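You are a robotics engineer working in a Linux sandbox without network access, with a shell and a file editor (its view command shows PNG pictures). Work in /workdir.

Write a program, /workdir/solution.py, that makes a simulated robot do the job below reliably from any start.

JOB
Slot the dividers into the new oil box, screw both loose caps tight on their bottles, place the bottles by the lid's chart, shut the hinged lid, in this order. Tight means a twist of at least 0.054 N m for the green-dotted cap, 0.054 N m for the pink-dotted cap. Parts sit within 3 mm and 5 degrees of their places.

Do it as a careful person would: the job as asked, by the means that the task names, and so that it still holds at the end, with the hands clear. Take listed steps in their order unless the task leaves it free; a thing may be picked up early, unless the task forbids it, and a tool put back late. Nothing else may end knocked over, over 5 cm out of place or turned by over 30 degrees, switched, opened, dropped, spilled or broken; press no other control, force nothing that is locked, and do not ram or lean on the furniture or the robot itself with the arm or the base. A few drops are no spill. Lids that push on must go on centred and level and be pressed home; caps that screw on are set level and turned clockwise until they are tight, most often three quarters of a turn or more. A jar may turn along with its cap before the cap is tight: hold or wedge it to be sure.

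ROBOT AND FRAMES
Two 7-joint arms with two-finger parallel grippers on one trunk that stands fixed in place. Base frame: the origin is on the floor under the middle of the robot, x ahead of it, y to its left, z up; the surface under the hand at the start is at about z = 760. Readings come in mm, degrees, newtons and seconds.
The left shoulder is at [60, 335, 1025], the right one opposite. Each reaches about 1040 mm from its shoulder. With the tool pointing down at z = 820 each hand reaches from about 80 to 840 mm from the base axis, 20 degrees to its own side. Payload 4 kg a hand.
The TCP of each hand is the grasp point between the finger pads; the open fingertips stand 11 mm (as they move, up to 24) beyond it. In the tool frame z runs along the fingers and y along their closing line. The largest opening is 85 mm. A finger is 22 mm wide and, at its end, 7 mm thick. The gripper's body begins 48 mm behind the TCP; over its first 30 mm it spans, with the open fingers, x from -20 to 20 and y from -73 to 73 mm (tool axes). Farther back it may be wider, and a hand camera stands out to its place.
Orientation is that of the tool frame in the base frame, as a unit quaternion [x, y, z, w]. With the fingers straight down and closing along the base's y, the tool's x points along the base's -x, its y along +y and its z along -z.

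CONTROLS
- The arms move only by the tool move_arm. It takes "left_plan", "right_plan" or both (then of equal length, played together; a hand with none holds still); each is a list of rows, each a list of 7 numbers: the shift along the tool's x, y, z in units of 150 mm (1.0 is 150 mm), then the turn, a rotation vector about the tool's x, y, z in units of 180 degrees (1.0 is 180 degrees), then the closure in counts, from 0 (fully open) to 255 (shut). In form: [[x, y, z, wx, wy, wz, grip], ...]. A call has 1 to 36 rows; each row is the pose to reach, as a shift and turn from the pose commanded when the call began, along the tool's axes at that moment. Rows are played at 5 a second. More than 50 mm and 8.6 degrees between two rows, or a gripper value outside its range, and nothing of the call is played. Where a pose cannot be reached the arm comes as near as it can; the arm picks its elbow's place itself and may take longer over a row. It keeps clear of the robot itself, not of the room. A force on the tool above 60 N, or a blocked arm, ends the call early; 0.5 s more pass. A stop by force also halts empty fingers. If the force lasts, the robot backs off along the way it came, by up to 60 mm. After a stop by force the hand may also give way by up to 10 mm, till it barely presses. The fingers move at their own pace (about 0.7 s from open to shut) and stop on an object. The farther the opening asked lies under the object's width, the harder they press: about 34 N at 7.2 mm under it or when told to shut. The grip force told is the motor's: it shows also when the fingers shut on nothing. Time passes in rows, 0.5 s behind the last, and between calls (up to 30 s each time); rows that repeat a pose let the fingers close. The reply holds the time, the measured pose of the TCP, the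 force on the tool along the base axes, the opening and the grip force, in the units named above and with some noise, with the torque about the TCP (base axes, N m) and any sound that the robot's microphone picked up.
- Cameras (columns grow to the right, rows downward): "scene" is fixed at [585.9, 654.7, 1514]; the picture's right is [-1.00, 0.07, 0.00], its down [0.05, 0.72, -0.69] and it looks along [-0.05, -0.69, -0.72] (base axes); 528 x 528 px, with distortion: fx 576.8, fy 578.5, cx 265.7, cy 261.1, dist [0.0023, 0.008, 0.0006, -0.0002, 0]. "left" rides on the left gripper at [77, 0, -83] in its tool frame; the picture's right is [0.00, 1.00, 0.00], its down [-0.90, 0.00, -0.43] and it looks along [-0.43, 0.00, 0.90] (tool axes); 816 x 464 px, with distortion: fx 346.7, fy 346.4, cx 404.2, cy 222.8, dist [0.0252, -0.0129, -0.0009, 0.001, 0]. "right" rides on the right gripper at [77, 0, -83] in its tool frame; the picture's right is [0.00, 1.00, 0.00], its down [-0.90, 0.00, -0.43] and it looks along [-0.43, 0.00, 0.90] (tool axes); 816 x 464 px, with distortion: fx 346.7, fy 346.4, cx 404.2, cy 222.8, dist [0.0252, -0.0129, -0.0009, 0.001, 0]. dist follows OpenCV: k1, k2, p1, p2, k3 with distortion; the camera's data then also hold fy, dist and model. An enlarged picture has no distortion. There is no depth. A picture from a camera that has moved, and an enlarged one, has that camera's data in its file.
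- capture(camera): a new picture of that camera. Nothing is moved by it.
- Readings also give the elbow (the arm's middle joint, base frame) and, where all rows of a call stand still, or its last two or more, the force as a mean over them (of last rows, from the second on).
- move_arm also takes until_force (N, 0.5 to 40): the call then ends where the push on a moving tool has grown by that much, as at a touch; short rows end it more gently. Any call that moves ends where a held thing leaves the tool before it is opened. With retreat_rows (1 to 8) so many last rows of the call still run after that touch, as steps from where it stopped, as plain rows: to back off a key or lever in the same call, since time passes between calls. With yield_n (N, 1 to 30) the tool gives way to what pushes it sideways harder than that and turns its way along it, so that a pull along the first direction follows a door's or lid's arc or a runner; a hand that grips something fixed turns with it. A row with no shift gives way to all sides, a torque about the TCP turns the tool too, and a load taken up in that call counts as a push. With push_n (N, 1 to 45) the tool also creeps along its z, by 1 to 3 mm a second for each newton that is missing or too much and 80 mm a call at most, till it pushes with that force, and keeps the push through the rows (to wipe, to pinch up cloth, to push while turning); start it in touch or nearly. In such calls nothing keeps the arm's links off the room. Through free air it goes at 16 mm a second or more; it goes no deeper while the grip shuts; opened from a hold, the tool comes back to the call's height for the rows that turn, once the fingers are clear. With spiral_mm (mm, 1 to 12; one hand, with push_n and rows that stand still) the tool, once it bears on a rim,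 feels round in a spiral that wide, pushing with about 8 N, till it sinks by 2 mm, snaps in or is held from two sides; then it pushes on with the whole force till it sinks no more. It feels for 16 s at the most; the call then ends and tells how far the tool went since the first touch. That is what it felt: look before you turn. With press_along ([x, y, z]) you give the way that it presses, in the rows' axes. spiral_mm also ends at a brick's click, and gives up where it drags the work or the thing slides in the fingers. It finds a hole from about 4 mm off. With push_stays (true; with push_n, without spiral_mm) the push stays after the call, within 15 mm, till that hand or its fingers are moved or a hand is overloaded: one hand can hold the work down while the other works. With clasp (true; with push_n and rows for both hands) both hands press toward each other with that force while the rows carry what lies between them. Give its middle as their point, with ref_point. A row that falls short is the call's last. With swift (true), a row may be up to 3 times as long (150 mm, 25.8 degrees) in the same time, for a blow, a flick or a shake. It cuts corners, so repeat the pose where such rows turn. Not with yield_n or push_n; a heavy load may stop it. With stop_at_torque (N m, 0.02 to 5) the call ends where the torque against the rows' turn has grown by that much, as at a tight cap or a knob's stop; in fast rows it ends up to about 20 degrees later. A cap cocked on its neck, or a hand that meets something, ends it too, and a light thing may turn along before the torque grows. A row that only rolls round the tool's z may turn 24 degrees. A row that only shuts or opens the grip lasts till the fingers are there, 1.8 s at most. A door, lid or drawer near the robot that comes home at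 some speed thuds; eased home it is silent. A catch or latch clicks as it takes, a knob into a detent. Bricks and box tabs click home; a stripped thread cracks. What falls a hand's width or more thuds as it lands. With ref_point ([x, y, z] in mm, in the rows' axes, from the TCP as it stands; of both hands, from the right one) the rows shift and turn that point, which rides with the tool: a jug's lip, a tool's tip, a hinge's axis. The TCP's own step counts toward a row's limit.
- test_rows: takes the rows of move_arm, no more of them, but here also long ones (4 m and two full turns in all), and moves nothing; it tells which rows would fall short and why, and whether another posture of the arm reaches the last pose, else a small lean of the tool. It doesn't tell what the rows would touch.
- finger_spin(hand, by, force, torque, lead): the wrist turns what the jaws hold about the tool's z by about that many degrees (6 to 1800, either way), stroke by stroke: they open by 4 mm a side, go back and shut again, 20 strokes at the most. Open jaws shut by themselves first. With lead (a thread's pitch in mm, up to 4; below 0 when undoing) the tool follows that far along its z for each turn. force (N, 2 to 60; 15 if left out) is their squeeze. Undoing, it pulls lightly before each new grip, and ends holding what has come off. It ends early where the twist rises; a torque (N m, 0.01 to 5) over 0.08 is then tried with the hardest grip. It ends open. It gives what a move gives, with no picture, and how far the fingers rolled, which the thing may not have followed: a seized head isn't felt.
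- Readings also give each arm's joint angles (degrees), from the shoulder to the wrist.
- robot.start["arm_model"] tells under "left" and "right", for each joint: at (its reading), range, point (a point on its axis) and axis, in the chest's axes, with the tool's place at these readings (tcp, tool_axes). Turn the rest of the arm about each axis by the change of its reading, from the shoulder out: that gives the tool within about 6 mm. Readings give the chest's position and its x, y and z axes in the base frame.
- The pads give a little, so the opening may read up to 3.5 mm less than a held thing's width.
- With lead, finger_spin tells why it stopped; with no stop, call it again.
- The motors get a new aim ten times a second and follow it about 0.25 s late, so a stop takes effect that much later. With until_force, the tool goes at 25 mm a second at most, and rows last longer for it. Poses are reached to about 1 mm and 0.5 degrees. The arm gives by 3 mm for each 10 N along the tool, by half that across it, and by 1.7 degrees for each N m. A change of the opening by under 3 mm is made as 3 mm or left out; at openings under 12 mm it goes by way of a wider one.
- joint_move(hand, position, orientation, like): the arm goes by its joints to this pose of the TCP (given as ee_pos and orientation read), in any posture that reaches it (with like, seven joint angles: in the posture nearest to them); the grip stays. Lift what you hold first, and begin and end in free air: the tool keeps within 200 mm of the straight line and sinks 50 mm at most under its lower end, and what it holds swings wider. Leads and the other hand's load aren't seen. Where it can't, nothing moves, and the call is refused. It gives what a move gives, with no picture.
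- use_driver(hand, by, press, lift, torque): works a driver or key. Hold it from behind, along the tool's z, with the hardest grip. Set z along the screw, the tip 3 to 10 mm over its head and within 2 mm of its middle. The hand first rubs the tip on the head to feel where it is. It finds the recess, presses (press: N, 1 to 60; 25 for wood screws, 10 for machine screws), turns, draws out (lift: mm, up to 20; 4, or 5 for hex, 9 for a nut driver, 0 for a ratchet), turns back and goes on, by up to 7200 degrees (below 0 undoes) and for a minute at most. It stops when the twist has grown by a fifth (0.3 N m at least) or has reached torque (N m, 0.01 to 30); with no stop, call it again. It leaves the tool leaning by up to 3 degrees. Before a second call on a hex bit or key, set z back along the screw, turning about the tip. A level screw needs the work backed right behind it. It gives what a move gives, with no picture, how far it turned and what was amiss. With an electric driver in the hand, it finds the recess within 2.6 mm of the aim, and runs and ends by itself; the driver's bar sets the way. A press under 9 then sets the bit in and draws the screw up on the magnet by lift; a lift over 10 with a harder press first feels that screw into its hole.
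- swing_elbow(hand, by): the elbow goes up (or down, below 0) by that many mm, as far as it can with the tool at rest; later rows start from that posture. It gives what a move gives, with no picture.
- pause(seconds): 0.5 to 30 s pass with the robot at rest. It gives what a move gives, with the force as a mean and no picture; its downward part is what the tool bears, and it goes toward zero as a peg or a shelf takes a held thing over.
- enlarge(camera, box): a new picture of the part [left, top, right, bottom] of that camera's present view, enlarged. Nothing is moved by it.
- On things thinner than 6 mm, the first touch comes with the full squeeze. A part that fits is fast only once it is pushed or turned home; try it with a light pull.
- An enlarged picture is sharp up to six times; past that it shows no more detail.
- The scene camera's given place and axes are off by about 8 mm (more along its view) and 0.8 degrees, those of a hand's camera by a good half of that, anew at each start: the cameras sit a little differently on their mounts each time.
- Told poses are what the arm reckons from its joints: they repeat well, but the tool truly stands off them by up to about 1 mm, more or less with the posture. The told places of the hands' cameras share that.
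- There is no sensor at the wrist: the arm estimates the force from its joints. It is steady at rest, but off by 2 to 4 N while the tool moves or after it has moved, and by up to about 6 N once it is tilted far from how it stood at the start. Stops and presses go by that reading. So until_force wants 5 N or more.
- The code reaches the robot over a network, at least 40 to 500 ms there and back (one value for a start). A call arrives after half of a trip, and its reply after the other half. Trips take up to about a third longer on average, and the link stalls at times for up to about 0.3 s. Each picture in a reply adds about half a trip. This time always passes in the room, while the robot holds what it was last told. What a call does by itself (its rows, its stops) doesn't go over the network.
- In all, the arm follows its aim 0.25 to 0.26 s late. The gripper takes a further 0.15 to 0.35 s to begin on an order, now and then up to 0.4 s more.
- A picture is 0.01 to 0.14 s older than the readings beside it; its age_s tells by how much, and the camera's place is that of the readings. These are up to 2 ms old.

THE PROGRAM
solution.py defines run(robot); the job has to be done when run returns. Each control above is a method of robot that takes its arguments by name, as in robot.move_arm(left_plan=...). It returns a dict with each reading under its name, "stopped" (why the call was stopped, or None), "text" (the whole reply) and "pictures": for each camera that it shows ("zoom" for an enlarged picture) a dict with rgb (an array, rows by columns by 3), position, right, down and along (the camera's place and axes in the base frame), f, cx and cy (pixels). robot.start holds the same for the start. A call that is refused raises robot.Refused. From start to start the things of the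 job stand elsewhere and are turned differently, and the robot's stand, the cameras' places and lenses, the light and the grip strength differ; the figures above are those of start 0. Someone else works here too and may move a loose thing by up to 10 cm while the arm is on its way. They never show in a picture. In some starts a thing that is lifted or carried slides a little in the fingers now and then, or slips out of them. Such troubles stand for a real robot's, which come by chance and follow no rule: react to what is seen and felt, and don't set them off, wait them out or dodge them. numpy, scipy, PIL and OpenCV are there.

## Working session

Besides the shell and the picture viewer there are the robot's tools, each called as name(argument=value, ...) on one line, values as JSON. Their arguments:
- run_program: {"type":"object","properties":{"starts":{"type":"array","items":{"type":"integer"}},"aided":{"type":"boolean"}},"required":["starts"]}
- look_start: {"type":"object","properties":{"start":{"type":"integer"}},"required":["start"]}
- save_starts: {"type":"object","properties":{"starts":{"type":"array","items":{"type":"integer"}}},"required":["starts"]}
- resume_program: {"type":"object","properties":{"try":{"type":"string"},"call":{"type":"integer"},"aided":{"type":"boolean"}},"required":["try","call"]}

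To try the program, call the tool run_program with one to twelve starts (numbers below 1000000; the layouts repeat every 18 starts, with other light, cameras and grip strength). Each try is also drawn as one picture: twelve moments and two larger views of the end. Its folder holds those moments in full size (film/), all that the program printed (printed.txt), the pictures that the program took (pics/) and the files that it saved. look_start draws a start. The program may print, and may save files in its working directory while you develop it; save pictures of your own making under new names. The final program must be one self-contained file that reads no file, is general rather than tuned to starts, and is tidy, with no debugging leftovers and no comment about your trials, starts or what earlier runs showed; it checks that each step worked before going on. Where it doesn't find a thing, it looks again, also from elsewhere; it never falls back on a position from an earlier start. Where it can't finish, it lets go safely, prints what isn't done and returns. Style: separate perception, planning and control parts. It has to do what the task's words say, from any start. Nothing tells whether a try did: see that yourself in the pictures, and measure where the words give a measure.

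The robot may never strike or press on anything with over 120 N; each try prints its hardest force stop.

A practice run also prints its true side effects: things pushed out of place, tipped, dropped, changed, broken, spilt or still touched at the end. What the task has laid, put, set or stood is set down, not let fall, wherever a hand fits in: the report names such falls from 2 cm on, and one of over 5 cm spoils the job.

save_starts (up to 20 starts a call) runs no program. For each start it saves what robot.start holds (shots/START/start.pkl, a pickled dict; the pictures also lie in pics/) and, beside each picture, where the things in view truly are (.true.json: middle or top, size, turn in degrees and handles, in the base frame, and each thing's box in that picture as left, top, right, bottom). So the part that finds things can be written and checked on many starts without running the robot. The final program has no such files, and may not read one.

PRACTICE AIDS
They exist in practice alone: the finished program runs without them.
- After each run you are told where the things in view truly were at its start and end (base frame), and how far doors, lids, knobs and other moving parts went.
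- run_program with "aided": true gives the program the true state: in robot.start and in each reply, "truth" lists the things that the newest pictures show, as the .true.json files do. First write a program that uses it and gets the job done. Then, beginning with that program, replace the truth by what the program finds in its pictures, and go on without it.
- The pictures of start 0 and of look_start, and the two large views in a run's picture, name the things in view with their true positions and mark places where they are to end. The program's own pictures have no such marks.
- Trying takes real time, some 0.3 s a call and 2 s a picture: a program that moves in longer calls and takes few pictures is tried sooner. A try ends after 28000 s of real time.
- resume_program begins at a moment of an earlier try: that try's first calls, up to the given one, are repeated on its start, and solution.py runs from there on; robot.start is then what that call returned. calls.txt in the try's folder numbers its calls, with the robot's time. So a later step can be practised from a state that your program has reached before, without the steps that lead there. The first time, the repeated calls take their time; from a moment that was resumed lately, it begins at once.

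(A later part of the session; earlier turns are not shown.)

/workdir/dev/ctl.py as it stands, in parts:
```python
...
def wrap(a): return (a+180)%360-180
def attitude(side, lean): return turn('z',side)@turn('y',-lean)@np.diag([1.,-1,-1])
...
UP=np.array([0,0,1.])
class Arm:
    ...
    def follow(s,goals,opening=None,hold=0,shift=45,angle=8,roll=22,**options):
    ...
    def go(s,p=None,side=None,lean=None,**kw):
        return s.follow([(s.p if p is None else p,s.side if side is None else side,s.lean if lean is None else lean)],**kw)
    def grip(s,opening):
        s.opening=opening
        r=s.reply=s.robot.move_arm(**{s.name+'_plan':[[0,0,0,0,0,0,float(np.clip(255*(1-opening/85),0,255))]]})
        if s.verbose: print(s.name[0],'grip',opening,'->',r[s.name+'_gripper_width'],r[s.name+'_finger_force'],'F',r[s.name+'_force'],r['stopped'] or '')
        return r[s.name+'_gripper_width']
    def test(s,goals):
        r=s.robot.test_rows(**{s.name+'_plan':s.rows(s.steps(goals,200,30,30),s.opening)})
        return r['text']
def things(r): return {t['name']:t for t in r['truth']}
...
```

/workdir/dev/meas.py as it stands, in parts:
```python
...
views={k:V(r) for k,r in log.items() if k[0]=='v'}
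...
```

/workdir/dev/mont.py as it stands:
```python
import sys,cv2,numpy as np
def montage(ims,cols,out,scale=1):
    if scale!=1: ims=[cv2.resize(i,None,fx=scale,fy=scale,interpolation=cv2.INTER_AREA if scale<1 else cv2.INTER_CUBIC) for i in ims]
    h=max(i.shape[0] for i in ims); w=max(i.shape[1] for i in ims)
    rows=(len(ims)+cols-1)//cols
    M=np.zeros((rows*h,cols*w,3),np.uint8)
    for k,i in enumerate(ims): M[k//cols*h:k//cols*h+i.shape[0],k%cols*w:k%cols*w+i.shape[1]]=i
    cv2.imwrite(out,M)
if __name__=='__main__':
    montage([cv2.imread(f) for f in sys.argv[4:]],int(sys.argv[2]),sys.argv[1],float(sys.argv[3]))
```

```bash
cd /workdir; grep -E "push_n|TRUE|  T " runs/009_start0/printed.txt | cut -c1-200
```

```text
   TRUE rose oil bottle [549.0, 156.0, 797.0] -164.0 1 [769.0, 825.0] 
   TRUE pink-dotted cap [548.0, 156.0, 820.0] -18.0 1 [811.0, 829.0] 
l [548.9 156.2 837.9] 30 0 {'push_n': 15} e [ 0.7  0.3 -0.4] [-0.2 -0.2 -0.1] F [-2.4, -0.4, 14.5] w 20.5 34 J [57, 64, 80, 90, -64, 81, -2] t 209.6  
l [549.6 156.5 837.5] 6 0 {'push_n': 15, 'stop_at_torque': 0.03} e [0.2 0.3 0.2] [-0.4  0.  23.4] F [-0.2, -1.0, -0.6] w 20.5 34 J [57, 64, 79, 90, -64, 81, -1] t 210.6 stopped in row 2 (left hand): t
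   TRUE rose oil bottle [549.0, 156.0, 797.0] -164.0 1 [769.0, 825.0] 
   TRUE pink-dotted cap [550.0, 156.0, 820.0] -18.0 1 [811.0, 829.0] 
   T [ 0.12  0.12 -0.08] 29.32399309643813
   TRUE rose oil bottle [549.0, 156.0, 797.0] -164.0 1 [769.0, 825.0] 
   TRUE pink-dotted cap [549.0, 156.0, 820.0] -18.0 1 [811.0, 829.0] 
l [549.2 156.2 838.2] 30 0 {'push_n': 15} e [ 0.8  0.1 -0.2] [ 0.1 -0.3  0.3] F [-3.3, -0.3, 13.6] w 20.5 34 J [57, 64, 79, 90, -64, 80, -3] t 218.7  
l [550.  156.3 838. ] 6 0 {'push_n': 15, 'stop_at_torque': 0.06} e [0.1 0.1 0.3] [-0.2  0.3 22.9] F [-0.5, -2.3, -0.1] w 20.5 34 J [57, 64, 79, 90, -63, 80, -2] t 219.8 stopped in row 2 (left hand): t
   TRUE rose oil bottle [550.0, 156.0, 797.0] -164.0 1 [769.0, 825.0] 
   TRUE pink-dotted cap [550.0, 156.0, 820.0] -18.0 1 [811.0, 829.0] 
   T [0.26 0.15 0.04] 29.18394032746673
   TRUE rose oil bottle [549.0, 156.0, 797.0] -164.0 1 [769.0, 825.0] 
   TRUE pink-dotted cap [549.0, 155.0, 820.0] -18.0 1 [811.0, 829.0] 
l [548.9 155.8 838.4] 30 0 {'push_n': 15} e [ 0.7 -0.1 -0.1] [-0.2 -0.2  0.1] F [-2.9, 0.2, 15.3] w 20.5 34 J [57, 63, 79, 90, -63, 80, -3] t 228.0  
l [549.6 155.7 838.3] 6 0 {'push_n': 15, 'stop_at_torque': 0.1} e [ 0.5 -0.1  0.3] [ 0.2 -0.2 22.8] F [-0.9, -1.2, -1.4] w 20.5 34 J [57, 63, 78, 90, -62, 80, -2] t 229.1 stopped in row 3 (left hand):
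   TRUE rose oil bottle [550.0, 156.0, 797.0] -164.0 1 [769.0, 826.0] 
   TRUE pink-dotted cap [551.0, 156.0, 820.0] -18.0 1 [811.0, 829.0] 
   T [ 0.11 -0.08 -0.01] 28.962469979664007
   TRUE rose oil bottle [550.0, 156.0, 797.0] -164.0 0 [769.0, 825.0] 
   TRUE pink-dotted cap [550.0, 156.0, 820.0] -18.0 0 [811.0, 829.0] 
l [550.  156.3 837.9] 30 0 {'push_n': 15} e [ 1.2  0.  -0.5] [ 0.3 -0.2  0.2] F [-3.3, -0.1, 14.2] w 20.5 34 J [57, 63, 78, 90, -63, 79, -3] t 237.5  
l [551.2 156.3 837.4] 6 0 {'push_n': 15, 'stop_at_torque': 0.15} e [0.5 0.3 0.3] [-0.2 -0.1 20.9] F [-1.1, -2.0, -1.2] w 20.5 33 J [57, 63, 77, 90, -62, 79, 0] t 238.8 stopped in row 3 (left hand): th
   TRUE rose oil bottle [551.0, 156.0, 797.0] -167.0 1 [769.0, 825.0] 
   TRUE pink-dotted cap [551.0, 156.0, 820.0] -21.0 1 [811.0, 829.0] 
   T [0.35 0.02 0.05] 27.07119778882941
   TRUE rose oil bottle [550.0, 156.0, 797.0] -167.0 0 [769.0, 825.0] 
   TRUE pink-dotted cap [550.0, 156.0, 820.0] -21.0 0 [811.0, 829.0] 
l [550.  156.3 838.1] 30 0 {'push_n': 25} e [ 1.7  0.2 -1.3] [-0.2 -0.3 -0.1] F [-2.5, -0.5, 22.5] w 20.5 34 J [57, 63, 77, 90, -62, 79, -3] t 247.0  
l [551.7 156.5 836.8] 6 0 {'push_n': 25, 'stop_at_torque': 0.06} e [-0.3 -0.7 -4.7] [-0.3  0.  12.5] F [-1.0, -1.5, -0.1] w 20.0 34 J [56, 62, 74, 90, -61, 76, 8] t 249.2 stopped in row 8 (left hand):
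   TRUE rose oil bottle [551.0, 155.0, 797.0] -166.0 1 [769.0, 825.0] 
   TRUE pink-dotted cap [552.0, 155.0, 820.0] -20.0 1 [811.0, 829.0] 
   T [ 0.19 -0.05  0.09] 18.415774924282317
   TRUE rose oil bottle [552.0, 156.0, 797.0] -166.0 0 [769.0, 825.0] 
   TRUE pink-dotted cap [552.0, 155.0, 820.0] -20.0 1 [811.0, 829.0] 
l [552.1 156.  838.2] 30 0 {'push_n': 25} e [ 1.1  0.3 -1.7] [ 0.1 -0.3  0.1] F [-2.1, 0.0, 22.1] w 20.5 33 J [56, 62, 76, 89, -62, 78, -4] t 257.5  
l [553.2 156.3 836.5] 6 0 {'push_n': 25, 'stop_at_torque': 0.1} e [ 0.1 -0.3 -4.5] [-0.1 -0.1 15.1] F [-1.5, -0.7, -1.0] w 20.0 34 J [56, 61, 74, 90, -61, 76, 5] t 259.4 stopped in row 6 (left hand): 
   TRUE rose oil bottle [552.0, 155.0, 797.0] -163.0 1 [769.0, 825.0] 
   TRUE pink-dotted cap [552.0, 155.0, 820.0] -17.0 0 [811.0, 829.0] 
   T [ 0.04 -0.03 -0.02] 21.203785064279657
   TRUE rose oil bottle [553.0, 155.0, 797.0] -163.0 1 [769.0, 825.0] 
   TRUE pink-dotted cap [553.0, 155.0, 820.0] -17.0 1 [811.0, 829.0] 
l [552.8 154.8 838. ] 30 0 {'push_n': 25} e [ 1.5  0.3 -1.2] [-0.1 -0.3  0.1] F [-3.0, -0.7, 23.0] w 20.5 34 J [56, 62, 75, 89, -61, 77, -4] t 267.3  
l [554.3 155.1 836.8] 6 0 {'push_n': 25, 'stop_at_torque': 0.15} e [ 0.5  0.2 -3.2] [-0.1 -0.3  9.6] F [-1.6, -1.7, -1.1] w 19.6 34 J [55, 60, 72, 89, -59, 74, 9] t 270.2 stopped in row 9 (left hand):
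   TRUE rose oil bottle [555.0, 155.0, 797.0] -166.0 1 [769.0, 825.0] 
   TRUE pink-dotted cap [555.0, 155.0, 820.0] -20.0 1 [811.0, 829.0] 
   T [ 0.21  0.08 -0.01] 15.741167237555459
   TRUE rose oil bottle [555.0, 158.0, 797.0] -168.0 0 [769.0, 825.0] 
   TRUE pink-dotted cap [555.0, 158.0, 820.0] -22.0 0 [811.0, 829.0] 
l [555.  158.1 837.9] 30 0 {'push_n': 25} e [ 1.2  0.3 -1. ] [-0.2 -0.3 -0.1] F [-3.8, 0.5, 24.3] w 20.5 34 J [56, 62, 76, 89, -61, 78, -4] t 278.5  
l [556.2 158.4 836.9] 6 0 {'push_n': 25, 'stop_at_torque': 0.2} e [ 0.8 -0.2 -6.3] [ 0.  -0.3  2.4] F [-0.6, -2.0, 0.5] w 19.6 34 J [55, 60, 71, 89, -58, 73, 16] t 282.1 stopped in row 12 (left hand):
   TRUE rose oil bottle [556.0, 158.0, 797.0] -175.0 1 [769.0, 825.0] 
   TRUE pink-dotted cap [557.0, 158.0, 820.0] -29.0 1 [811.0, 829.0] 
   T [0.14 0.11 0.07] 8.260945420229376
   TRUE rose oil bottle [557.0, 158.0, 797.0] -175.0 0 [769.0, 825.0] 
   TRUE pink-dotted cap [557.0, 158.0, 820.0] -29.0 0 [811.0, 829.0] 
l [556.9 158.2 837.9] 30 0 {'push_n': 35} e [ 1.6  0.4 -8.4] [ 0.  -0.5 -0.1] F [-3.1, -0.3, 25.4] w 20.5 34 J [56, 65, 79, 89, -64, 80, -2] t 290.6  
l [558.5 158.6 829.5] 6 0 {'push_n': 35, 'stop_at_torque': 0.15} e [ 0.3 -0.3  0.2] [-0.5  0.  22.5] F [-0.9, -0.9, -1.1] w 20.5 34 J [56, 64, 78, 89, -64, 80, -1] t 291.7 stopped in row 3 (left hand)
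   TRUE rose oil bottle [558.0, 158.0, 797.0] -178.0 1 [769.0, 825.0] 
   TRUE pink-dotted cap [558.0, 158.0, 820.0] -32.0 1 [811.0, 829.0] 
   T [-0.01  0.02  0.11] 28.377451988619356
   TRUE rose oil bottle [558.0, 157.0, 797.0] -177.0 0 [769.0, 825.0] 
   TRUE pink-dotted cap [558.0, 157.0, 820.0] -31.0 0 [811.0, 829.0] 
l [557.8 157.1 838. ] 30 0 {'push_n': 35} e [ 1.7  1.3 -8.2] [-0.2 -0.5  0.3] F [-4.8, 0.4, 23.1] w 20.5 34 J [56, 64, 78, 89, -64, 79, -2] t 300.0  
l [559.5 158.4 829.8] 6 0 {'push_n': 35, 'stop_at_torque': 0.2} e [ 2.5  0.  -0.7] [-0.1 -0.5  0. ] F [-3.4, 1.9, 35.6] w 20.5 34 J [55, 62, 73, 88, -61, 75, 19] t 304.4  
   TRUE rose oil bottle [562.0, 158.0, 797.0] 156.0 1 [769.0, 825.0] 
   TRUE pink-dotted cap [562.0, 158.0, 820.0] -59.0 1 [811.0, 829.0] 
   T [0.22 0.14 0.06] 6.307683852452186
   TRUE rose oil bottle [562.0, 158.0, 797.0] 155.0 0 [769.0, 825.0] 
   TRUE pink-dotted cap [562.0, 158.0, 820.0] -59.0 0 [811.0, 829.0] 
l [561.9 158.3 838.1] 30 0 {'push_n': 35} e [ 1.5  0.5 -8.4] [-0.2 -0.5 -0.2] F [-4.1, -0.6, 23.9] w 20.7 34 J [55, 63, 76, 88, -62, 78, -3] t 313.9  
l [563.4 158.8 829.7] 6 0 {'push_n': 35, 'stop_at_torque': 0.3} e [ 2.5 -0.6 -0.9] [ 0.1 -0.2  0.2] F [-2.8, 1.5, 33.4] w 20.5 34 J [54, 61, 71, 87, -59, 74, 18] t 318.2  
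   TRUE rose oil bottle [565.0, 158.0, 797.0] 136.0 1 [769.0, 825.0] 
   TRUE pink-dotted cap [565.0, 158.0, 820.0] -78.0 1 [811.0, 829.0] 
   T [0.07 0.23 0.11] 5.959774344135752
```

```bash
cd /workdir && grep -n -i "spin" runs/00*/printed.txt runs/00*/calls.txt | cut -c1-420 | head -20; ls runs/005_start0; grep -n "spin" runs/00*/solution.py | head
```

```text
runs/004_start0/printed.txt:132:l spin -> [537.3, 161.5, 840.9] -89.9 -0.3 F [0.2, -1.5, -2.5] T [0.17, -0.03, 0.0] w 30.8 0.0 J [11, 40, -14, 90, 12, 51, 61] t 129.9  ['fingers rolled: 180.0', 'strokes: 3']
runs/004_start0/printed.txt:135:l spin -> [537.9, 161.8, 840.7] -89.8 -0.1 F [-0.6, -1.9, -2.6] T [0.28, -0.11, 0.14] w 30.8 0.1 J [10, 40, -16, 91, 13, 51, 60] t 149.3  ['fingers rolled: 180.0', 'strokes: 3']
runs/004_start0/printed.txt:138:l spin -> [537.4, 162.2, 840.7] -89.9 0.1 F [-0.4, -1.3, -1.5] T [0.13, -0.1, -0.01] w 30.8 0.0 J [8, 40, -18, 91, 15, 51, 59] t 168.4  ['fingers rolled: 180.0', 'strokes: 3']
runs/004_start0/printed.txt:141:l spin -> [537.5, 161.4, 840.2] -90.0 0.1 F [-0.8, 0.4, -1.7] T [-0.07, -0.09, 0.04] w 30.8 0.2 J [8, 40, -19, 91, 16, 50, 58] t 187.6  ['fingers rolled: 180.0', 'strokes: 3']
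runs/004_start0/calls.txt:79:79 129.9 s finger_spin
runs/004_start0/calls.txt:81:81 149.3 s finger_spin
runs/004_start0/calls.txt:83:83 168.4 s finger_spin
runs/004_start0/calls.txt:85:85 187.6 s finger_spin
calls.txt
film
film.png
pics
printed.txt
solution.py
runs/004_start0/solution.py:78:        r=L.show('spin',robot.finger_spin(hand='left',by=180,force=15,torque=0.07,lead=2))
```

```bash
cd /workdir && cat dev/ctl.py > solution.py; cat >> solution.py <<'EOF'
def rel(r):
    t=things(r); print('   REL',wrap(t['pink-dotted cap']['yaw']-t['rose oil bottle']['yaw']),t['pink-dotted cap']['centre'],t['rose oil bottle']['centre'],t['rose oil bottle']['yaw'],t['rose oil bottle']['tilt'])
def run(robot):
    L=Arm(robot,'left',side=-170,grip=0); R=Arm(robot,'right',side=150,grip=12)
    L.grip(32); L.go(L.p+25*UP,lean=0)
    c=things(L.reply)['pink-dotted cap']['centre']
    L.go([c[0],c[1],845],lean=0); L.go(side=0); L.go([c[0],c[1],839]); L.grip(0); rel(L.reply)
    L.go(L.p+75*UP); L.go([450,20,914]); L.go([450,20,900]); rel(L.reply)
    goals=[([450,-130,950],90,85),([450,-60,853],90,85),([450,7,848],90,85)]
    print(R.test(goals))
    R.follow(goals[:2],opening=45); R.follow(goals[2:]); rel(R.reply); R.grip(0); rel(R.reply)
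    robot.capture(camera='scene'); robot.capture(camera='right')
    def spin(**kw):
        r=robot.finger_spin(hand='left',**kw); L.reply=r
        print('spin',kw,[l for l in r['text'].split('\n') if not l.startswith(('left','right','time_s','chest'))],r['stopped'],r['left_ee_pos'],r['time_s'],{k:v for k,v in r.items() if not k.startswith(('left','right','time_s','chest','text','truth','stopped'))}); rel(r)
    for t in (.03,.054,.07): spin(by=30,force=25,torque=t,lead=3)
    for f in (4,8,12,16,24,32): spin(by=-20,force=f,lead=-3)
    spin(by=-20,force=32)
    for t in (.01,.02,.03,.04,.054,.07,.08,.1,.13,.16,.2): spin(by=120,force=25,torque=t,lead=3)
EOF
```

```text
(no output)
```

resume_program(try="008_start0", call=121, aided=true)

```text
start 0: the program ran to its end; ended at 430 s after 36 calls; force stops 0; side effects: ob rose is still touched; picture: runs/010_start0/film.png
truly, at the start (base frame, mm): long divider middle [660.0, -215.0, 785.0], turned -90.0 degrees; short divider middle [560.0, -215.0, 785.0], turned -90.0 degrees; long divider middle [610.0, -215.0, 785.0], turned -90.0 degrees; short divider middle [510.0, -215.0, 785.0], turned -90.0 degrees; patchouli oil bottle middle [600.0, 163.0, 799.0], turned -115.0 degrees; lime oil bottle middle [540.0, 105.0, 797.0], turned -78.0 degrees; clove oil bottle middle [660.0, 105.0, 799.0], turned -91.0 degrees; jasmine oil bottle middle [660.0, 221.0, 799.0], turned -104.0 degrees; chamomile oil bottle middle [608.0, 297.0, 773.0], turned -6.0 degrees; rose oil bottle middle [540.0, 159.0, 797.0], turned -80.0 degrees; pepper oil bottle middle [600.0, 101.0, 799.0], turned -93.0 degrees; mandarin oil bottle middle [544.0, 299.0, 772.0], turned 173.0 degrees; juniper oil bottle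 middle [660.0, 159.0, 799.0], turned -69.0 degrees; green-dotted cap middle [432.0, 130.0, 770.0], turned -97.0 degrees; pink-dotted cap middle [495.0, 183.0, 778.0], turned -113.0 degrees; hinged lid middle [703.0, -20.0, 868.0], turned to 108.0 degrees (shut 0.0, open 108.0)
truly, at the end (base frame, mm): long divider middle [590.0, -2.0, 790.0], turned 0.0 degrees; short divider middle [609.0, -21.0, 790.0], turned -90.0 degrees; long divider middle [590.0, -39.0, 790.0], turned 0.0 degrees; short divider middle [570.0, -20.0, 790.0], turned -90.0 degrees; patchouli oil bottle middle [600.0, 163.0, 799.0], turned -115.0 degrees; lime oil bottle middle [540.0, 105.0, 797.0], turned -78.0 degrees; clove oil bottle middle [660.0, 105.0, 799.0], turned -91.0 degrees; jasmine oil bottle middle [660.0, 221.0, 799.0], turned -104.0 degrees; chamomile oil bottle middle [608.0, 297.0, 773.0], turned -6.0 degrees; rose oil bottle middle [449.0, 20.0, 858.0], turned -166.0 degrees; pepper oil bottle middle [600.0, 101.0, 799.0], turned -93.0 degrees; mandarin oil bottle middle [544.0, 299.0, 772.0], turned 173.0 degrees; juniper oil bottle middle [660.0, 159.0, 799.0], turned -69.0 degrees; green-dotted cap middle [432.0, 130.0, 770.0], turned -97.0 degrees; pink-dotted cap middle [449.0, 20.0, 881.0], turned -18.0 degrees; hinged lid middle [702.0, -21.0, 868.0], turned to 108.0 degrees (shut 0.0, open 108.0)
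truly, parts that move: hinged lid turns from 0 (shut) to 108 (open) degrees: 108 at the start, 108 to 108 on the way, 108 at the end
-165.0 1
spin {'by': 120, 'force': 25, 'torque': 0.054, 'lead': 3} ['fingers rolled: 2.0', 'strokes: 2', 'stopped: the twist at the wrist rose to the torque asked for'] the twist at the wrist rose to the torque asked for [449.3, 20.4, 900.6] 358.2 {'fingers rolled': 2.0, 'strokes': 2, 'pictures': {}}
   REL 156.0 [450.0, 20.0, 881.0] [450.0, 19.0, 858.0] -165.0 1
spin {'by': 120, 'force': 25, 'torque': 0.07, 'lead': 3} ['fingers rolled: 2.0', 'strokes: 2', 'stopped: the twist at the wrist rose to the torque asked for'] the twist at the wrist rose to the torque asked for [449.5, 20.4, 900.4] 369.8 {'fingers rolled': 2.0, 'strokes': 2, 'pictures': {}}
   REL 151.0 [450.0, 20.0, 881.0] [450.0, 19.0, 858.0] -165.0 1
spin {'by': 120, 'force': 25, 'torque': 0.08, 'lead': 3} ['fingers rolled: 3.0', 'strokes: 2', 'stopped: the twist at the wrist rose to the torque asked for'] the twist at the wrist rose to the torque asked for [449.7, 20.3, 900.4] 381.4 {'fingers rolled': 3.0, 'strokes': 2, 'pictures': {}}
   REL 147.0 [450.0, 20.0, 881.0] [450.0, 19.0, 858.0] -165.0 1
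spin {'by': 120, 'force': 25, 'torque': 0.1, 'lead': 3} ['fingers rolled: 2.0', 'strokes: 2', 'stopped: the twist at the wrist rose to the torque asked for'] the twist at the wrist rose to the torque asked for [449.7, 20.3, 900.2] 393.1 {'fingers rolled': 2.0, 'strokes': 2, 'pictures': {}}
   REL 148.0 [450.0, 20.0, 881.0] [450.0, 19.0, 858.0] -165.0 1
spin {'by': 120, 'force': 25, 'torque': 0.13, 'lead': 3} ['fingers rolled: 9.0', 'strokes: 2', 'stopped: the twist at the wrist rose to the torque asked for'] the twist at the wrist rose to the torque asked for [449.5, 20.2, 900.4] 405.4 {'fingers rolled': 9.0, 'strokes': 2, 'pictures': {}}
   REL 148.0 [450.0, 20.0, 881.0] [450.0, 19.0, 858.0] -165.0 1
spin {'by': 120, 'force': 25, 'torque': 0.16, 'lead': 3} ['fingers rolled: 2.0', 'strokes: 2', 'stopped: the twist at the wrist rose to the torque asked for'] the twist at the wrist rose to the torque asked for [449.9, 20.2, 900.3] 417.5 {'fingers rolled': 2.0, 'strokes': 2, 'pictures': {}}
   REL 146.0 [450.0, 20.0, 881.0] [450.0, 19.0, 858.0] -165.0 1
spin {'by': 120, 'force': 25, 'torque': 0.2, 'lead': 3} ['fingers rolled: 2.0', 'strokes: 2', 'stopped: the twist at the wrist rose to the torque asked for'] the twist at the wrist rose to the torque asked for [449.8, 20.3, 900.2] 429.5 {'fingers rolled': 2.0, 'strokes': 2, 'pictures': {}}
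   REL 148.0 [449.0, 20.0, 881.0] [449.0, 20.0, 858.0] -166.0 1
```

```bash
cd /workdir; cat runs/010_start0/printed.txt | cut -c1-420; ls runs/010_start0/pics
```

```text
l grip 32 -> 32.0 0.0 F [0.9, -1.5, -1.7] 
l [548.2 156.2 853.6] -170 0  e [ -5.8   2.5 -22.9] [0.3 1.3 0.4] F [-0.8, -0.5, -1.6] w 32.0 0 J [12, 42, -12, 88, 10, 52, 143] t 200.0  
l [549. 156. 845.] -170 0  e [-0.2  0.3 -0.6] [-0.2  0.1  0. ] F [-0.1, -0.5, -3.1] w 32.0 0 J [12, 41, -12, 88, 10, 53, 143] t 200.9  
l [548.8 156.3 844.4] 0 0  e [-0.1 -0.6  0.7] [ 0.3 -0.1  0. ] F [0.6, -0.7, -2.0] w 32.0 0 J [53, 54, 63, 89, -50, 69, 19] t 204.0  
l [549. 156. 839.] 0 0  e [-0.1  0.4 -0.3] [ 0.1 -0.1 -0.1] F [0.5, 0.4, -1.1] w 32.0 0 J [53, 54, 63, 90, -50, 68, 20] t 205.0  
l grip 0 -> 20.5 33.5 F [0.5, 0.4, -0.8] 
   REL 146.0 [549.0, 156.0, 820.0] [549.0, 156.0, 797.0] -164.0 1
l [549.  156.1 913.9] 0 0  e [-0.3  0.6  0.4] [ 0.1 -0.1 -0.1] F [0.7, -1.0, -3.0] w 20.5 34 J [54, 48, 67, 84, -45, 77, 16] t 207.6  
l [450.  20. 914.] 0 0  e [-0.1  0.4  0.5] [-0.1  0.2 -0.1] F [-0.6, -1.5, -2.3] w 20.5 34 J [76, 47, 70, 89, -46, 76, 0] t 209.3  
l [450.  20. 900.] 0 0  e [-0.3  0.2 -0.9] [-0.1  0.2 -0.1] F [0.2, 0.0, -1.3] w 20.5 34 J [75, 48, 69, 90, -46, 74, 0] t 210.2  
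   REL 146.0 [449.0, 20.0, 880.0] [449.0, 20.0, 857.0] -164.0 1
every row is in reach
r [450. -60. 853.] 90 85  e [ 0.4  0.6 -0.5] [-0.1  0.3 -0.1] F [1.2, -3.1, -0.6] w 44.9 0 J [-38, 82, -47, 111, -55, 40, 161] t 214.5  
r [450.   7. 848.] 90 85  e [-0.6 -1.   0.2] [ 0.3 -0.3  0.4] F [2.2, -2.0, 1.9] w 44.9 0 J [-35, 92, -59, 111, -50, 25, 158] t 215.6  
   REL 146.0 [450.0, 20.0, 881.0] [450.0, 19.0, 858.0] -164.0 1
r grip 0 -> 24.8 33.8 F [2.5, -1.5, 1.8] 
   REL 146.0 [450.0, 20.0, 881.0] [450.0, 19.0, 858.0] -164.0 1
spin {'by': 30, 'force': 25, 'torque': 0.03, 'lead': 3} ['fingers rolled: 0.0', 'strokes: 2', 'stopped: the twist at the wrist rose to the torque asked for'] the twist at the wrist rose to the torque asked for [450.1, 20.1, 899.4] 228.9 {'fingers rolled': 0.0, 'strokes': 2, 'pictures': {}}
   REL 147.0 [449.0, 20.0, 881.0] [449.0, 19.0, 858.0] -164.0 1
spin {'by': 30, 'force': 25, 'torque': 0.054, 'lead': 3} ['fingers rolled: 1.0', 'strokes: 2', 'stopped: the twist at the wrist rose to the torque asked for'] the twist at the wrist rose to the torque asked for [449.8, 20.1, 899.5] 240.7 {'fingers rolled': 1.0, 'strokes': 2, 'pictures': {}}
   REL 149.0 [449.0, 20.0, 881.0] [449.0, 19.0, 858.0] -164.0 1
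spin {'by': 30, 'force': 25, 'torque': 0.07, 'lead': 3} ['fingers rolled: 2.0', 'strokes: 2', 'stopped: the twist at the wrist rose to the torque asked for'] the twist at the wrist rose to the torque asked for [449.7, 20.1, 899.4] 252.9 {'fingers rolled': 2.0, 'strokes': 2, 'pictures': {}}
   REL 148.0 [449.0, 20.0, 881.0] [449.0, 19.0, 858.0] -164.0 1
spin {'by': -20, 'force': 4, 'lead': -3} ['fingers rolled: -20.0', 'strokes: 1'] None [449.8, 20.3, 899.8] 258.6 {'fingers rolled': -20.0, 'strokes': 1, 'pictures': {}}
   REL 167.0 [449.0, 20.0, 881.0] [449.0, 20.0, 858.0] -164.0 1
spin {'by': -20, 'force': 8, 'lead': -3} ['fingers rolled: -20.0', 'strokes: 1'] None [449.8, 20.1, 899.8] 263.9 {'fingers rolled': -20.0, 'strokes': 1, 'pictures': {}}
   REL -172.0 [449.0, 20.0, 881.0] [449.0, 20.0, 858.0] -164.0 1
spin {'by': -20, 'force': 12, 'lead': -3} ['fingers rolled: -20.0', 'strokes: 1'] None [450.1, 20.0, 899.6] 269.2 {'fingers rolled': -20.0, 'strokes': 1, 'pictures': {}}
   REL -152.0 [449.0, 20.0, 881.0] [449.0, 20.0, 858.0] -164.0 1
spin {'by': -20, 'force': 16, 'lead': -3} ['fingers rolled: -20.0', 'strokes: 1'] None [450.2, 20.3, 899.9] 274.9 {'fingers rolled': -20.0, 'strokes': 1, 'pictures': {}}
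   REL -131.0 [449.0, 20.0, 881.0] [449.0, 19.0, 858.0] -164.0 1
spin {'by': -20, 'force': 24, 'lead': -3} ['fingers rolled: -20.0', 'strokes: 1'] None [449.0, 20.2, 900.3] 280.2 {'fingers rolled': -20.0, 'strokes': 1, 'pictures': {}}
   REL -111.0 [449.0, 20.0, 882.0] [449.0, 19.0, 858.0] -164.0 1
spin {'by': -20, 'force': 32, 'lead': -3} ['fingers rolled: -20.0', 'strokes: 1'] None [448.8, 20.2, 900.5] 285.8 {'fingers rolled': -20.0, 'strokes': 1, 'pictures': {}}
   REL -91.0 [449.0, 20.0, 882.0] [449.0, 19.0, 858.0] -164.0 1
spin {'by': -20, 'force': 32} ['fingers rolled: -20.0', 'strokes: 1'] None [448.7, 20.2, 900.8] 291.5 {'fingers rolled': -20.0, 'strokes': 1, 'pictures': {}}
   REL -71.0 [449.0, 20.0, 882.0] [449.0, 19.0, 858.0] -164.0 1
spin {'by': 120, 'force': 25, 'torque': 0.01, 'lead': 3} ['fingers rolled: 2.0', 'strokes: 2', 'stopped: the twist at the wrist rose to the torque asked for'] the twist at the wrist rose to the torque asked for [449.0, 19.9, 900.9] 303.1 {'fingers rolled': 2.0, 'strokes': 2, 'pictures': {}}
   REL -75.0 [449.0, 20.0, 882.0] [449.0, 19.0, 858.0] -164.0 1
spin {'by': 120, 'force': 25, 'torque': 0.02, 'lead': 3} ['fingers rolled: 107.0', 'strokes: 3', 'stopped: the twist at the wrist rose to the torque asked for'] the twist at the wrist rose to the torque asked for [448.8, 20.2, 900.5] 322.1 {'fingers rolled': 107.0, 'strokes': 3, 'pictures': {}}
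   REL 171.0 [450.0, 20.0, 881.0] [450.0, 19.0, 858.0] -165.0 1
spin {'by': 120, 'force': 25, 'torque': 0.03, 'lead': 3} ['fingers rolled: 2.0', 'strokes: 2', 'stopped: the twist at the wrist rose to the torque asked for'] the twist at the wrist rose to the torque asked for [448.8, 20.2, 900.5] 334.4 {'fingers rolled': 2.0, 'strokes': 2, 'pictures': {}}
   REL 164.0 [450.0, 20.0, 881.0] [450.0, 19.0, 858.0] -165.0 1
spin {'by': 120, 'force': 25, 'torque': 0.04, 'lead': 3} ['fingers rolled: 0.0', 'strokes: 2', 'stopped: the twist at the wrist rose to the torque asked for'] the twist at the wrist rose to the torque asked for [449.0, 20.2, 900.6] 346.2 {'fingers rolled': 0.0, 'strokes': 2, 'pictures': {}}
   REL 161.0 [450.0, 20.0, 881.0] [450.0, 19.0, 858.0] -165.0 1
spin {'by': 120, 'force': 25, 'torque': 0.054, 'lead': 3} ['fingers rolled: 2.0', 'strokes: 2', 'stopped: the twist at the wrist rose to the torque asked for'] the twist at the wrist rose to the torque asked for [449.3, 20.4, 900.6] 358.2 {'fingers rolled': 2.0, 'strokes': 2, 'pictures': {}}
   REL 156.0 [450.0, 20.0, 881.0] [450.0, 19.0, 858.0] -165.0 1
spin {'by': 120, 'force': 25, 'torque': 0.07, 'lead': 3} ['fingers rolled: 2.0', 'strokes: 2', 'stopped: the twist at the wrist rose to the torque asked for'] the twist at the wrist rose to the torque asked for [449.5, 20.4, 900.4] 369.8 {'fingers rolled': 2.0, 'strokes': 2, 'pictures': {}}
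   REL 151.0 [450.0, 20.0, 881.0] [450.0, 19.0, 858.0] -165.0 1
spin {'by': 120, 'force': 25, 'torque': 0.08, 'lead': 3} ['fingers rolled: 3.0', 'strokes: 2', 'stopped: the twist at the wrist rose to the torque asked for'] the twist at the wrist rose to the torque asked for [449.7, 20.3, 900.4] 381.4 {'fingers rolled': 3.0, 'strokes': 2, 'pictures': {}}
   REL 147.0 [450.0, 20.0, 881.0] [450.0, 19.0, 858.0] -165.0 1
spin {'by': 120, 'force': 25, 'torque': 0.1, 'lead': 3} ['fingers rolled: 2.0', 'strokes: 2', 'stopped: the twist at the wrist rose to the torque asked for'] the twist at the wrist rose to the torque asked for [449.7, 20.3, 900.2] 393.1 {'fingers rolled': 2.0, 'strokes': 2, 'pictures': {}}
   REL 148.0 [450.0, 20.0, 881.0] [450.0, 19.0, 858.0] -165.0 1
spin {'by': 120, 'force': 25, 'torque': 0.13, 'lead': 3} ['fingers rolled: 9.0', 'strokes: 2', 'stopped: the twist at the wrist rose to the torque asked for'] the twist at the wrist rose to the torque asked for [449.5, 20.2, 900.4] 405.4 {'fingers rolled': 9.0, 'strokes': 2, 'pictures': {}}
   REL 148.0 [450.0, 20.0, 881.0] [450.0, 19.0, 858.0] -165.0 1
spin {'by': 120, 'force': 25, 'torque': 0.16, 'lead': 3} ['fingers rolled: 2.0', 'strokes: 2', 'stopped: the twist at the wrist rose to the torque asked for'] the twist at the wrist rose to the torque asked for [449.9, 20.2, 900.3] 417.5 {'fingers rolled': 2.0, 'strokes': 2, 'pictures': {}}
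   REL 146.0 [450.0, 20.0, 881.0] [450.0, 19.0, 858.0] -165.0 1
spin {'by': 120, 'force': 25, 'torque': 0.2, 'lead': 3} ['fingers rolled: 2.0', 'strokes: 2', 'stopped: the twist at the wrist rose to the torque asked for'] the twist at the wrist rose to the torque asked for [449.8, 20.3, 900.2] 429.5 {'fingers rolled': 2.0, 'strokes': 2, 'pictures': {}}
   REL 148.0 [449.0, 20.0, 881.0] [449.0, 20.0, 858.0] -166.0 1
169_scene.json
169_scene.png
170_right.json
170_right.png
```

```bash
cd /workdir && cat dev/ctl.py > solution.py; cat >> solution.py <<'EOF'
def lid(r): print('   LID',things(r)['hinged lid']['now'],things(r)['hinged lid']['centre'],things(r)['hinged lid']['handles'])
def run(robot):
    R=Arm(robot,'right')
    H=np.array([656.5,-20,813.3])
    def pt(a,s,n):
        a=np.radians(a); return H+s*np.array([-np.cos(a),0,np.sin(a)])+n*np.array([np.sin(a),0,np.cos(a)])
    def tcp(tip,lean): return tip-24*attitude(0,lean)[:,2]
    lean=20
    R.go([650,-40,1020],0,lean,opening=0)
    def pose(a,back=0): return tcp(pt(a,131,46)+[19+back,0,-14],lean)
    R.go(pose(108,8)+[0,0,40]); R.go(pose(108,8)); lid(R.reply)
    for a0,a1 in ((108,100),(100,90),(90,80),(80,70),(70,60),(60,50)):
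        R.follow([(pose(a),0,lean) for a in np.arange(a0,a1-.1,-2)],until_force=15); lid(R.reply)
        R.go(pose(a1,8)); lid(R.reply); r=robot.pause(seconds=2); lid(r); print([l for l in r['text'].split('\n') if not l.startswith(('left','right','time_s','chest'))])
        if things(r)['hinged lid']['now']<10: break
    robot.capture(camera='scene')
EOF
```

```text
(no output)
```

run_program(starts=[0], aided=true)

```text
start 0: the program ran to its end; ended at 43 s after 23 calls; force stops 0; side effects: none; picture: runs/011_start0/film.png
truly, at the start (base frame, mm): long divider middle [660.0, -215.0, 785.0], turned -90.0 degrees; short divider middle [560.0, -215.0, 785.0], turned -90.0 degrees; long divider middle [610.0, -215.0, 785.0], turned -90.0 degrees; short divider middle [510.0, -215.0, 785.0], turned -90.0 degrees; patchouli oil bottle middle [600.0, 163.0, 799.0], turned -115.0 degrees; lime oil bottle middle [540.0, 105.0, 797.0], turned -78.0 degrees; clove oil bottle middle [660.0, 105.0, 799.0], turned -91.0 degrees; jasmine oil bottle middle [660.0, 221.0, 799.0], turned -104.0 degrees; chamomile oil bottle middle [608.0, 297.0, 773.0], turned -6.0 degrees; rose oil bottle middle [540.0, 159.0, 797.0], turned -80.0 degrees; pepper oil bottle middle [600.0, 101.0, 799.0], turned -93.0 degrees; mandarin oil bottle middle [544.0, 299.0, 772.0], turned 173.0 degrees; juniper oil bottle middle [660.0, 159.0, 799.0], turned -69.0 degrees; green-dotted cap middle [432.0, 130.0, 770.0], turned -97.0 degrees; pink-dotted cap middle [495.0, 183.0, 778.0], turned -113.0 degrees; hinged lid middle [703.0, -20.0, 868.0], turned to 108.0 degrees (shut 0.0, open 108.0)
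truly, at the end (base frame, mm): long divider middle [660.0, -215.0, 785.0], turned -90.0 degrees; short divider middle [560.0, -215.0, 785.0], turned -90.0 degrees; long divider middle [610.0, -215.0, 785.0], turned -90.0 degrees; short divider middle [510.0, -215.0, 785.0], turned -90.0 degrees; patchouli oil bottle middle [600.0, 163.0, 799.0], turned -115.0 degrees; lime oil bottle middle [540.0, 105.0, 797.0], turned -78.0 degrees; clove oil bottle middle [660.0, 105.0, 799.0], turned -91.0 degrees; jasmine oil bottle middle [660.0, 221.0, 799.0], turned -104.0 degrees; chamomile oil bottle middle [608.0, 297.0, 773.0], turned -6.0 degrees; rose oil bottle middle [540.0, 159.0, 797.0], turned -80.0 degrees; pepper oil bottle middle [600.0, 101.0, 799.0], turned -93.0 degrees; mandarin oil bottle middle [544.0, 299.0, 772.0], turned 173.0 degrees; juniper oil bottle middle [660.0, 159.0, 799.0], turned -69.0 degrees; green-dotted cap middle [432.0, 130.0, 770.0], turned -97.0 degrees; pink-dotted cap middle [495.0, 183.0, 778.0], turned -113.0 degrees; hinged lid middle [590.0, -20.0, 840.0], turned to -0.0 degrees (shut 0.0, open 108.0)
truly, parts that move: hinged lid turns from 0 (shut) to 108 (open) degrees: 108 at the start, -0 to 108 on the way, -0 at the end
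 0.1] F [2.4, -0.8, 0.6] w 0.0 24 J [30, 55, 5, 42, 5, 66, -29] t 11.3  
   LID 108.0 [703.0, -20.0, 868.0] [[709.0, -20.0, 936.0]]
   LID 107.8 [702.0, -20.0, 868.0] [[708.0, -20.0, 936.0]]
[]
r [713.3 -20.  952.9] 0 20 {'until_force': 15} e [ 0.3 -0.2 -0.5] [-0.1 -0.   0.1] F [2.8, 0.1, -1.4] w 0.0 25 J [32, 49, 6, 51, 6, 62, -30] t 16.0  
   LID 92.9 [687.0, -20.0, 878.0] [[675.0, -20.0, 945.0]]
r [721.3 -20.  952.9] 0 20  e [-0.9 -0.2 -1.3] [-0.1  0.1  0.1] F [2.2, 0.8, -0.3] w 0.0 25 J [31, 51, 6, 48, 6, 64, -30] t 17.0  
   LID 96.2 [690.0, -20.0, 876.0] [[683.0, -20.0, 944.0]]
   LID 96.7 [691.0, -20.0, 876.0] [[684.0, -20.0, 944.0]]
[]
r [689.8 -20.  958.9] 0 20 {'until_force': 15} e [-0.   0.  -0.1] [-0.1 -0.   0.1] F [3.5, -1.1, 0.4] w 0.0 25 J [33, 46, 6, 57, 6, 60, -32] t 21.8  
   LID 82.6 [674.0, -20.0, 883.0] [[651.0, -20.0, 947.0]]
r [697.8 -20.  958.9] 0 20  e [-0.1  0.  -0.6] [-0.1  0.1 -0. ] F [3.0, -1.6, -0.8] w 0.0 24 J [32, 47, 6, 54, 6, 61, -31] t 22.7  
   LID 86.2 [679.0, -20.0, 881.0] [[659.0, -20.0, 947.0]]
   LID 86.2 [679.0, -20.0, 881.0] [[659.0, -20.0, 947.0]]
[]
r [665.7 -20.  960.7] 0 20 {'until_force': 15} e [-0.4 -0.1 -0.1] [-0.1 -0.   0.1] F [1.7, -0.8, 0.0] w 0.0 25 J [35, 42, 6, 63, 7, 58, -34] t 27.5  
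   LID 72.4 [662.0, -20.0, 885.0] [[627.0, -20.0, 944.0]]
r [673.7 -20.  960.7] 0 20  e [-0.2 -0.3 -0.3] [-0.1  0.1 -0. ] F [2.0, -0.5, -1.6] w 0.0 26 J [34, 44, 6, 61, 7, 59, -33] t 28.4  
   LID 72.4 [662.0, -20.0, 885.0] [[627.0, -20.0, 944.0]]
   LID 72.4 [662.0, -20.0, 885.0] [[627.0, -20.0, 944.0]]
[]
r [641.6 -20.  958.3] 0 20 {'until_force': 15} e [ 0.6 -0.3 -0. ] [-0.1 -0.   0.1] F [1.6, -0.2, -0.2] w 0.0 25 J [36, 40, 7, 68, 8, 55, -35] t 33.2  
   LID 60.9 [647.0, -20.0, 884.0] [[602.0, -20.0, 935.0]]
r [649.6 -20.  958.3] 0 20  e [ 0.2  0.1 -0.6] [-0.1 -0.  -0. ] F [1.0, 1.1, -0.4] w 0.0 25 J [36, 41, 6, 67, 8, 56, -35] t 34.3  
   LID 60.9 [647.0, -20.0, 884.0] [[602.0, -20.0, 935.0]]
   LID 60.9 [647.0, -20.0, 884.0] [[602.0, -20.0, 935.0]]
[]
r [618.3 -20.  951.8] 0 20 {'until_force': 15} e [-0.1  0.  -0.6] [-0.1 -0.   0.1] F [2.6, 0.7, -0.1] w 0.0 26 J [38, 38, 7, 74, 8, 52, -37] t 39.0  ['heard: click']
   LID -0.0 [590.0, -20.0, 840.0] [[523.0, -20.0, 825.0]]
r [626.3 -20.  951.8] 0 20  e [0.3 0.3 0.3] [-0.1  0.1 -0. ] F [2.5, 0.7, -1.0] w 0.0 25 J [38, 38, 7, 72, 8, 53, -37] t 40.0  
   LID -0.0 [590.0, -20.0, 840.0] [[523.0, -20.0, 825.0]]
   LID -0.0 [590.0, -20.0, 840.0] [[523.0, -20.0, 825.0]]
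[]
```

```bash
cd /workdir; cat runs/011_start0/printed.txt | cut -c1-300
```

```text
r [ 621.3  -56.1 1029.9] 23 17  e [-0.3  0.2 -0.2] [ 0.1  0.  -0.3] F [3.6, -0.1, -1.0] w 0.0 25 J [24, 32, -4, 68, 4, 62, -5] t 4.7  
r [ 650.  -40. 1020.] 0 20  e [-0.1  0.2 -0.5] [-0.2  0.2  0.4] F [3.9, 0.4, -0.5] w 0.0 25 J [33, 37, 5, 62, 7, 64, -31] t 6.1  
r [759.5 -20.  972.2] 0 20  e [0.2 0.6 1.1] [-0.1  0.1 -0. ] F [2.1, 0.4, 0.3] w 0.0 25 J [29, 58, 5, 29, 5, 75, -27] t 7.5  
r [759.5 -20.  932.2] 0 20  e [0.2 0.7 2.7] [-0.  -0.3  0.1] F [3.1, -0.8, 1.6] w 0.0 25 J [29, 58, 5, 37, 5, 68, -28] t 8.5  
   LID 108.0 [703.0, -20.0, 868.0] [[709.0, -20.0, 936.0]]
r [735.3 -20.  942.9] 0 20 {'until_force': 15} e [-0.4  0.1 -1.1] [-0.1 -0.   0.1] F [2.0, -0.8, 1.0] w 0.0 26 J [30, 53, 5, 45, 6, 64, -29] t 10.3  
   LID 102.3 [697.0, -20.0, 872.0] [[696.0, -20.0, 941.0]]
r [743.3 -20.  942.9] 0 20  e [ 0.4 -0.3 -1. ] [-0.1 -0.   0.1] F [2.4, -0.8, 0.6] w 0.0 24 J [30, 55, 5, 42, 5, 66, -29] t 11.3  
   LID 108.0 [703.0, -20.0, 868.0] [[709.0, -20.0, 936.0]]
   LID 107.8 [702.0, -20.0, 868.0] [[708.0, -20.0, 936.0]]
[]
r [713.3 -20.  952.9] 0 20 {'until_force': 15} e [ 0.3 -0.2 -0.5] [-0.1 -0.   0.1] F [2.8, 0.1, -1.4] w 0.0 25 J [32, 49, 6, 51, 6, 62, -30] t 16.0  
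   LID 92.9 [687.0, -20.0, 878.0] [[675.0, -20.0, 945.0]]
r [721.3 -20.  952.9] 0 20  e [-0.9 -0.2 -1.3] [-0.1  0.1  0.1] F [2.2, 0.8, -0.3] w 0.0 25 J [31, 51, 6, 48, 6, 64, -30] t 17.0  
   LID 96.2 [690.0, -20.0, 876.0] [[683.0, -20.0, 944.0]]
   LID 96.7 [691.0, -20.0, 876.0] [[684.0, -20.0, 944.0]]
[]
r [689.8 -20.  958.9] 0 20 {'until_force': 15} e [-0.   0.  -0.1] [-0.1 -0.   0.1] F [3.5, -1.1, 0.4] w 0.0 25 J [33, 46, 6, 57, 6, 60, -32] t 21.8  
   LID 82.6 [674.0, -20.0, 883.0] [[651.0, -20.0, 947.0]]
r [697.8 -20.  958.9] 0 20  e [-0.1  0.  -0.6] [-0.1  0.1 -0. ] F [3.0, -1.6, -0.8] w 0.0 24 J [32, 47, 6, 54, 6, 61, -31] t 22.7  
   LID 86.2 [679.0, -20.0, 881.0] [[659.0, -20.0, 947.0]]
   LID 86.2 [679.0, -20.0, 881.0] [[659.0, -20.0, 947.0]]
[]
r [665.7 -20.  960.7] 0 20 {'until_force': 15} e [-0.4 -0.1 -0.1] [-0.1 -0.   0.1] F [1.7, -0.8, 0.0] w 0.0 25 J [35, 42, 6, 63, 7, 58, -34] t 27.5  
   LID 72.4 [662.0, -20.0, 885.0] [[627.0, -20.0, 944.0]]
r [673.7 -20.  960.7] 0 20  e [-0.2 -0.3 -0.3] [-0.1  0.1 -0. ] F [2.0, -0.5, -1.6] w 0.0 26 J [34, 44, 6, 61, 7, 59, -33] t 28.4  
   LID 72.4 [662.0, -20.0, 885.0] [[627.0, -20.0, 944.0]]
   LID 72.4 [662.0, -20.0, 885.0] [[627.0, -20.0, 944.0]]
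[]
r [641.6 -20.  958.3] 0 20 {'until_force': 15} e [ 0.6 -0.3 -0. ] [-0.1 -0.   0.1] F [1.6, -0.2, -0.2] w 0.0 25 J [36, 40, 7, 68, 8, 55, -35] t 33.2  
   LID 60.9 [647.0, -20.0, 884.0] [[602.0, -20.0, 935.0]]
r [649.6 -20.  958.3] 0 20  e [ 0.2  0.1 -0.6] [-0.1 -0.  -0. ] F [1.0, 1.1, -0.4] w 0.0 25 J [36, 41, 6, 67, 8, 56, -35] t 34.3  
   LID 60.9 [647.0, -20.0, 884.0] [[602.0, -20.0, 935.0]]
   LID 60.9 [647.0, -20.0, 884.0] [[602.0, -20.0, 935.0]]
[]
r [618.3 -20.  951.8] 0 20 {'until_force': 15} e [-0.1  0.  -0.6] [-0.1 -0.   0.1] F [2.6, 0.7, -0.1] w 0.0 26 J [38, 38, 7, 74, 8, 52, -37] t 39.0  ['heard: click']
   LID -0.0 [590.0, -20.0, 840.0] [[523.0, -20.0, 825.0]]
r [626.3 -20.  951.8] 0 20  e [0.3 0.3 0.3] [-0.1  0.1 -0. ] F [2.5, 0.7, -1.0] w 0.0 25 J [38, 38, 7, 72, 8, 53, -37] t 40.0  
   LID -0.0 [590.0, -20.0, 840.0] [[523.0, -20.0, 825.0]]
   LID -0.0 [590.0, -20.0, 840.0] [[523.0, -20.0, 825.0]]
[]
```

```bash
cd /workdir && python3 - <<'EOF'
import sys; sys.path.insert(0,'dev')
from meas import *
from mont import montage
print([(k,v.t.round(0).tolist()) for k,v in views.items() if 'z' not in k])
ks=['v0','v1','v1_z0','v2','v2_z1','v3_z0','v7_z0','v8']
montage([views[k].rgb[...,::-1] for k in ks if k in views],2,'tmp/a.png')
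EOF
python3 dev/mont.py tmp/b.png 4 0.9 shots/{1,2,3,4,5,8,9,12,14,15,16,17}/pics/000_scene.png
```

```text
[('v0', [471.0, -20.0, 1035.0]), ('v1', [550.0, -20.0, 1030.0]), ('v2', [418.0, -20.0, 999.0]), ('v3', [490.0, -98.0, 1052.0]), ('v4', [496.0, 65.0, 1052.0]), ('v5', [582.0, 100.0, 1055.0]), ('v6', [582.0, 159.0, 1015.0]), ('v7', [639.0, 10.0, 1116.0]), ('v8', [576.0, -124.0, 980.0]), ('v9', [400.0, -226.0, 893.0])]
```

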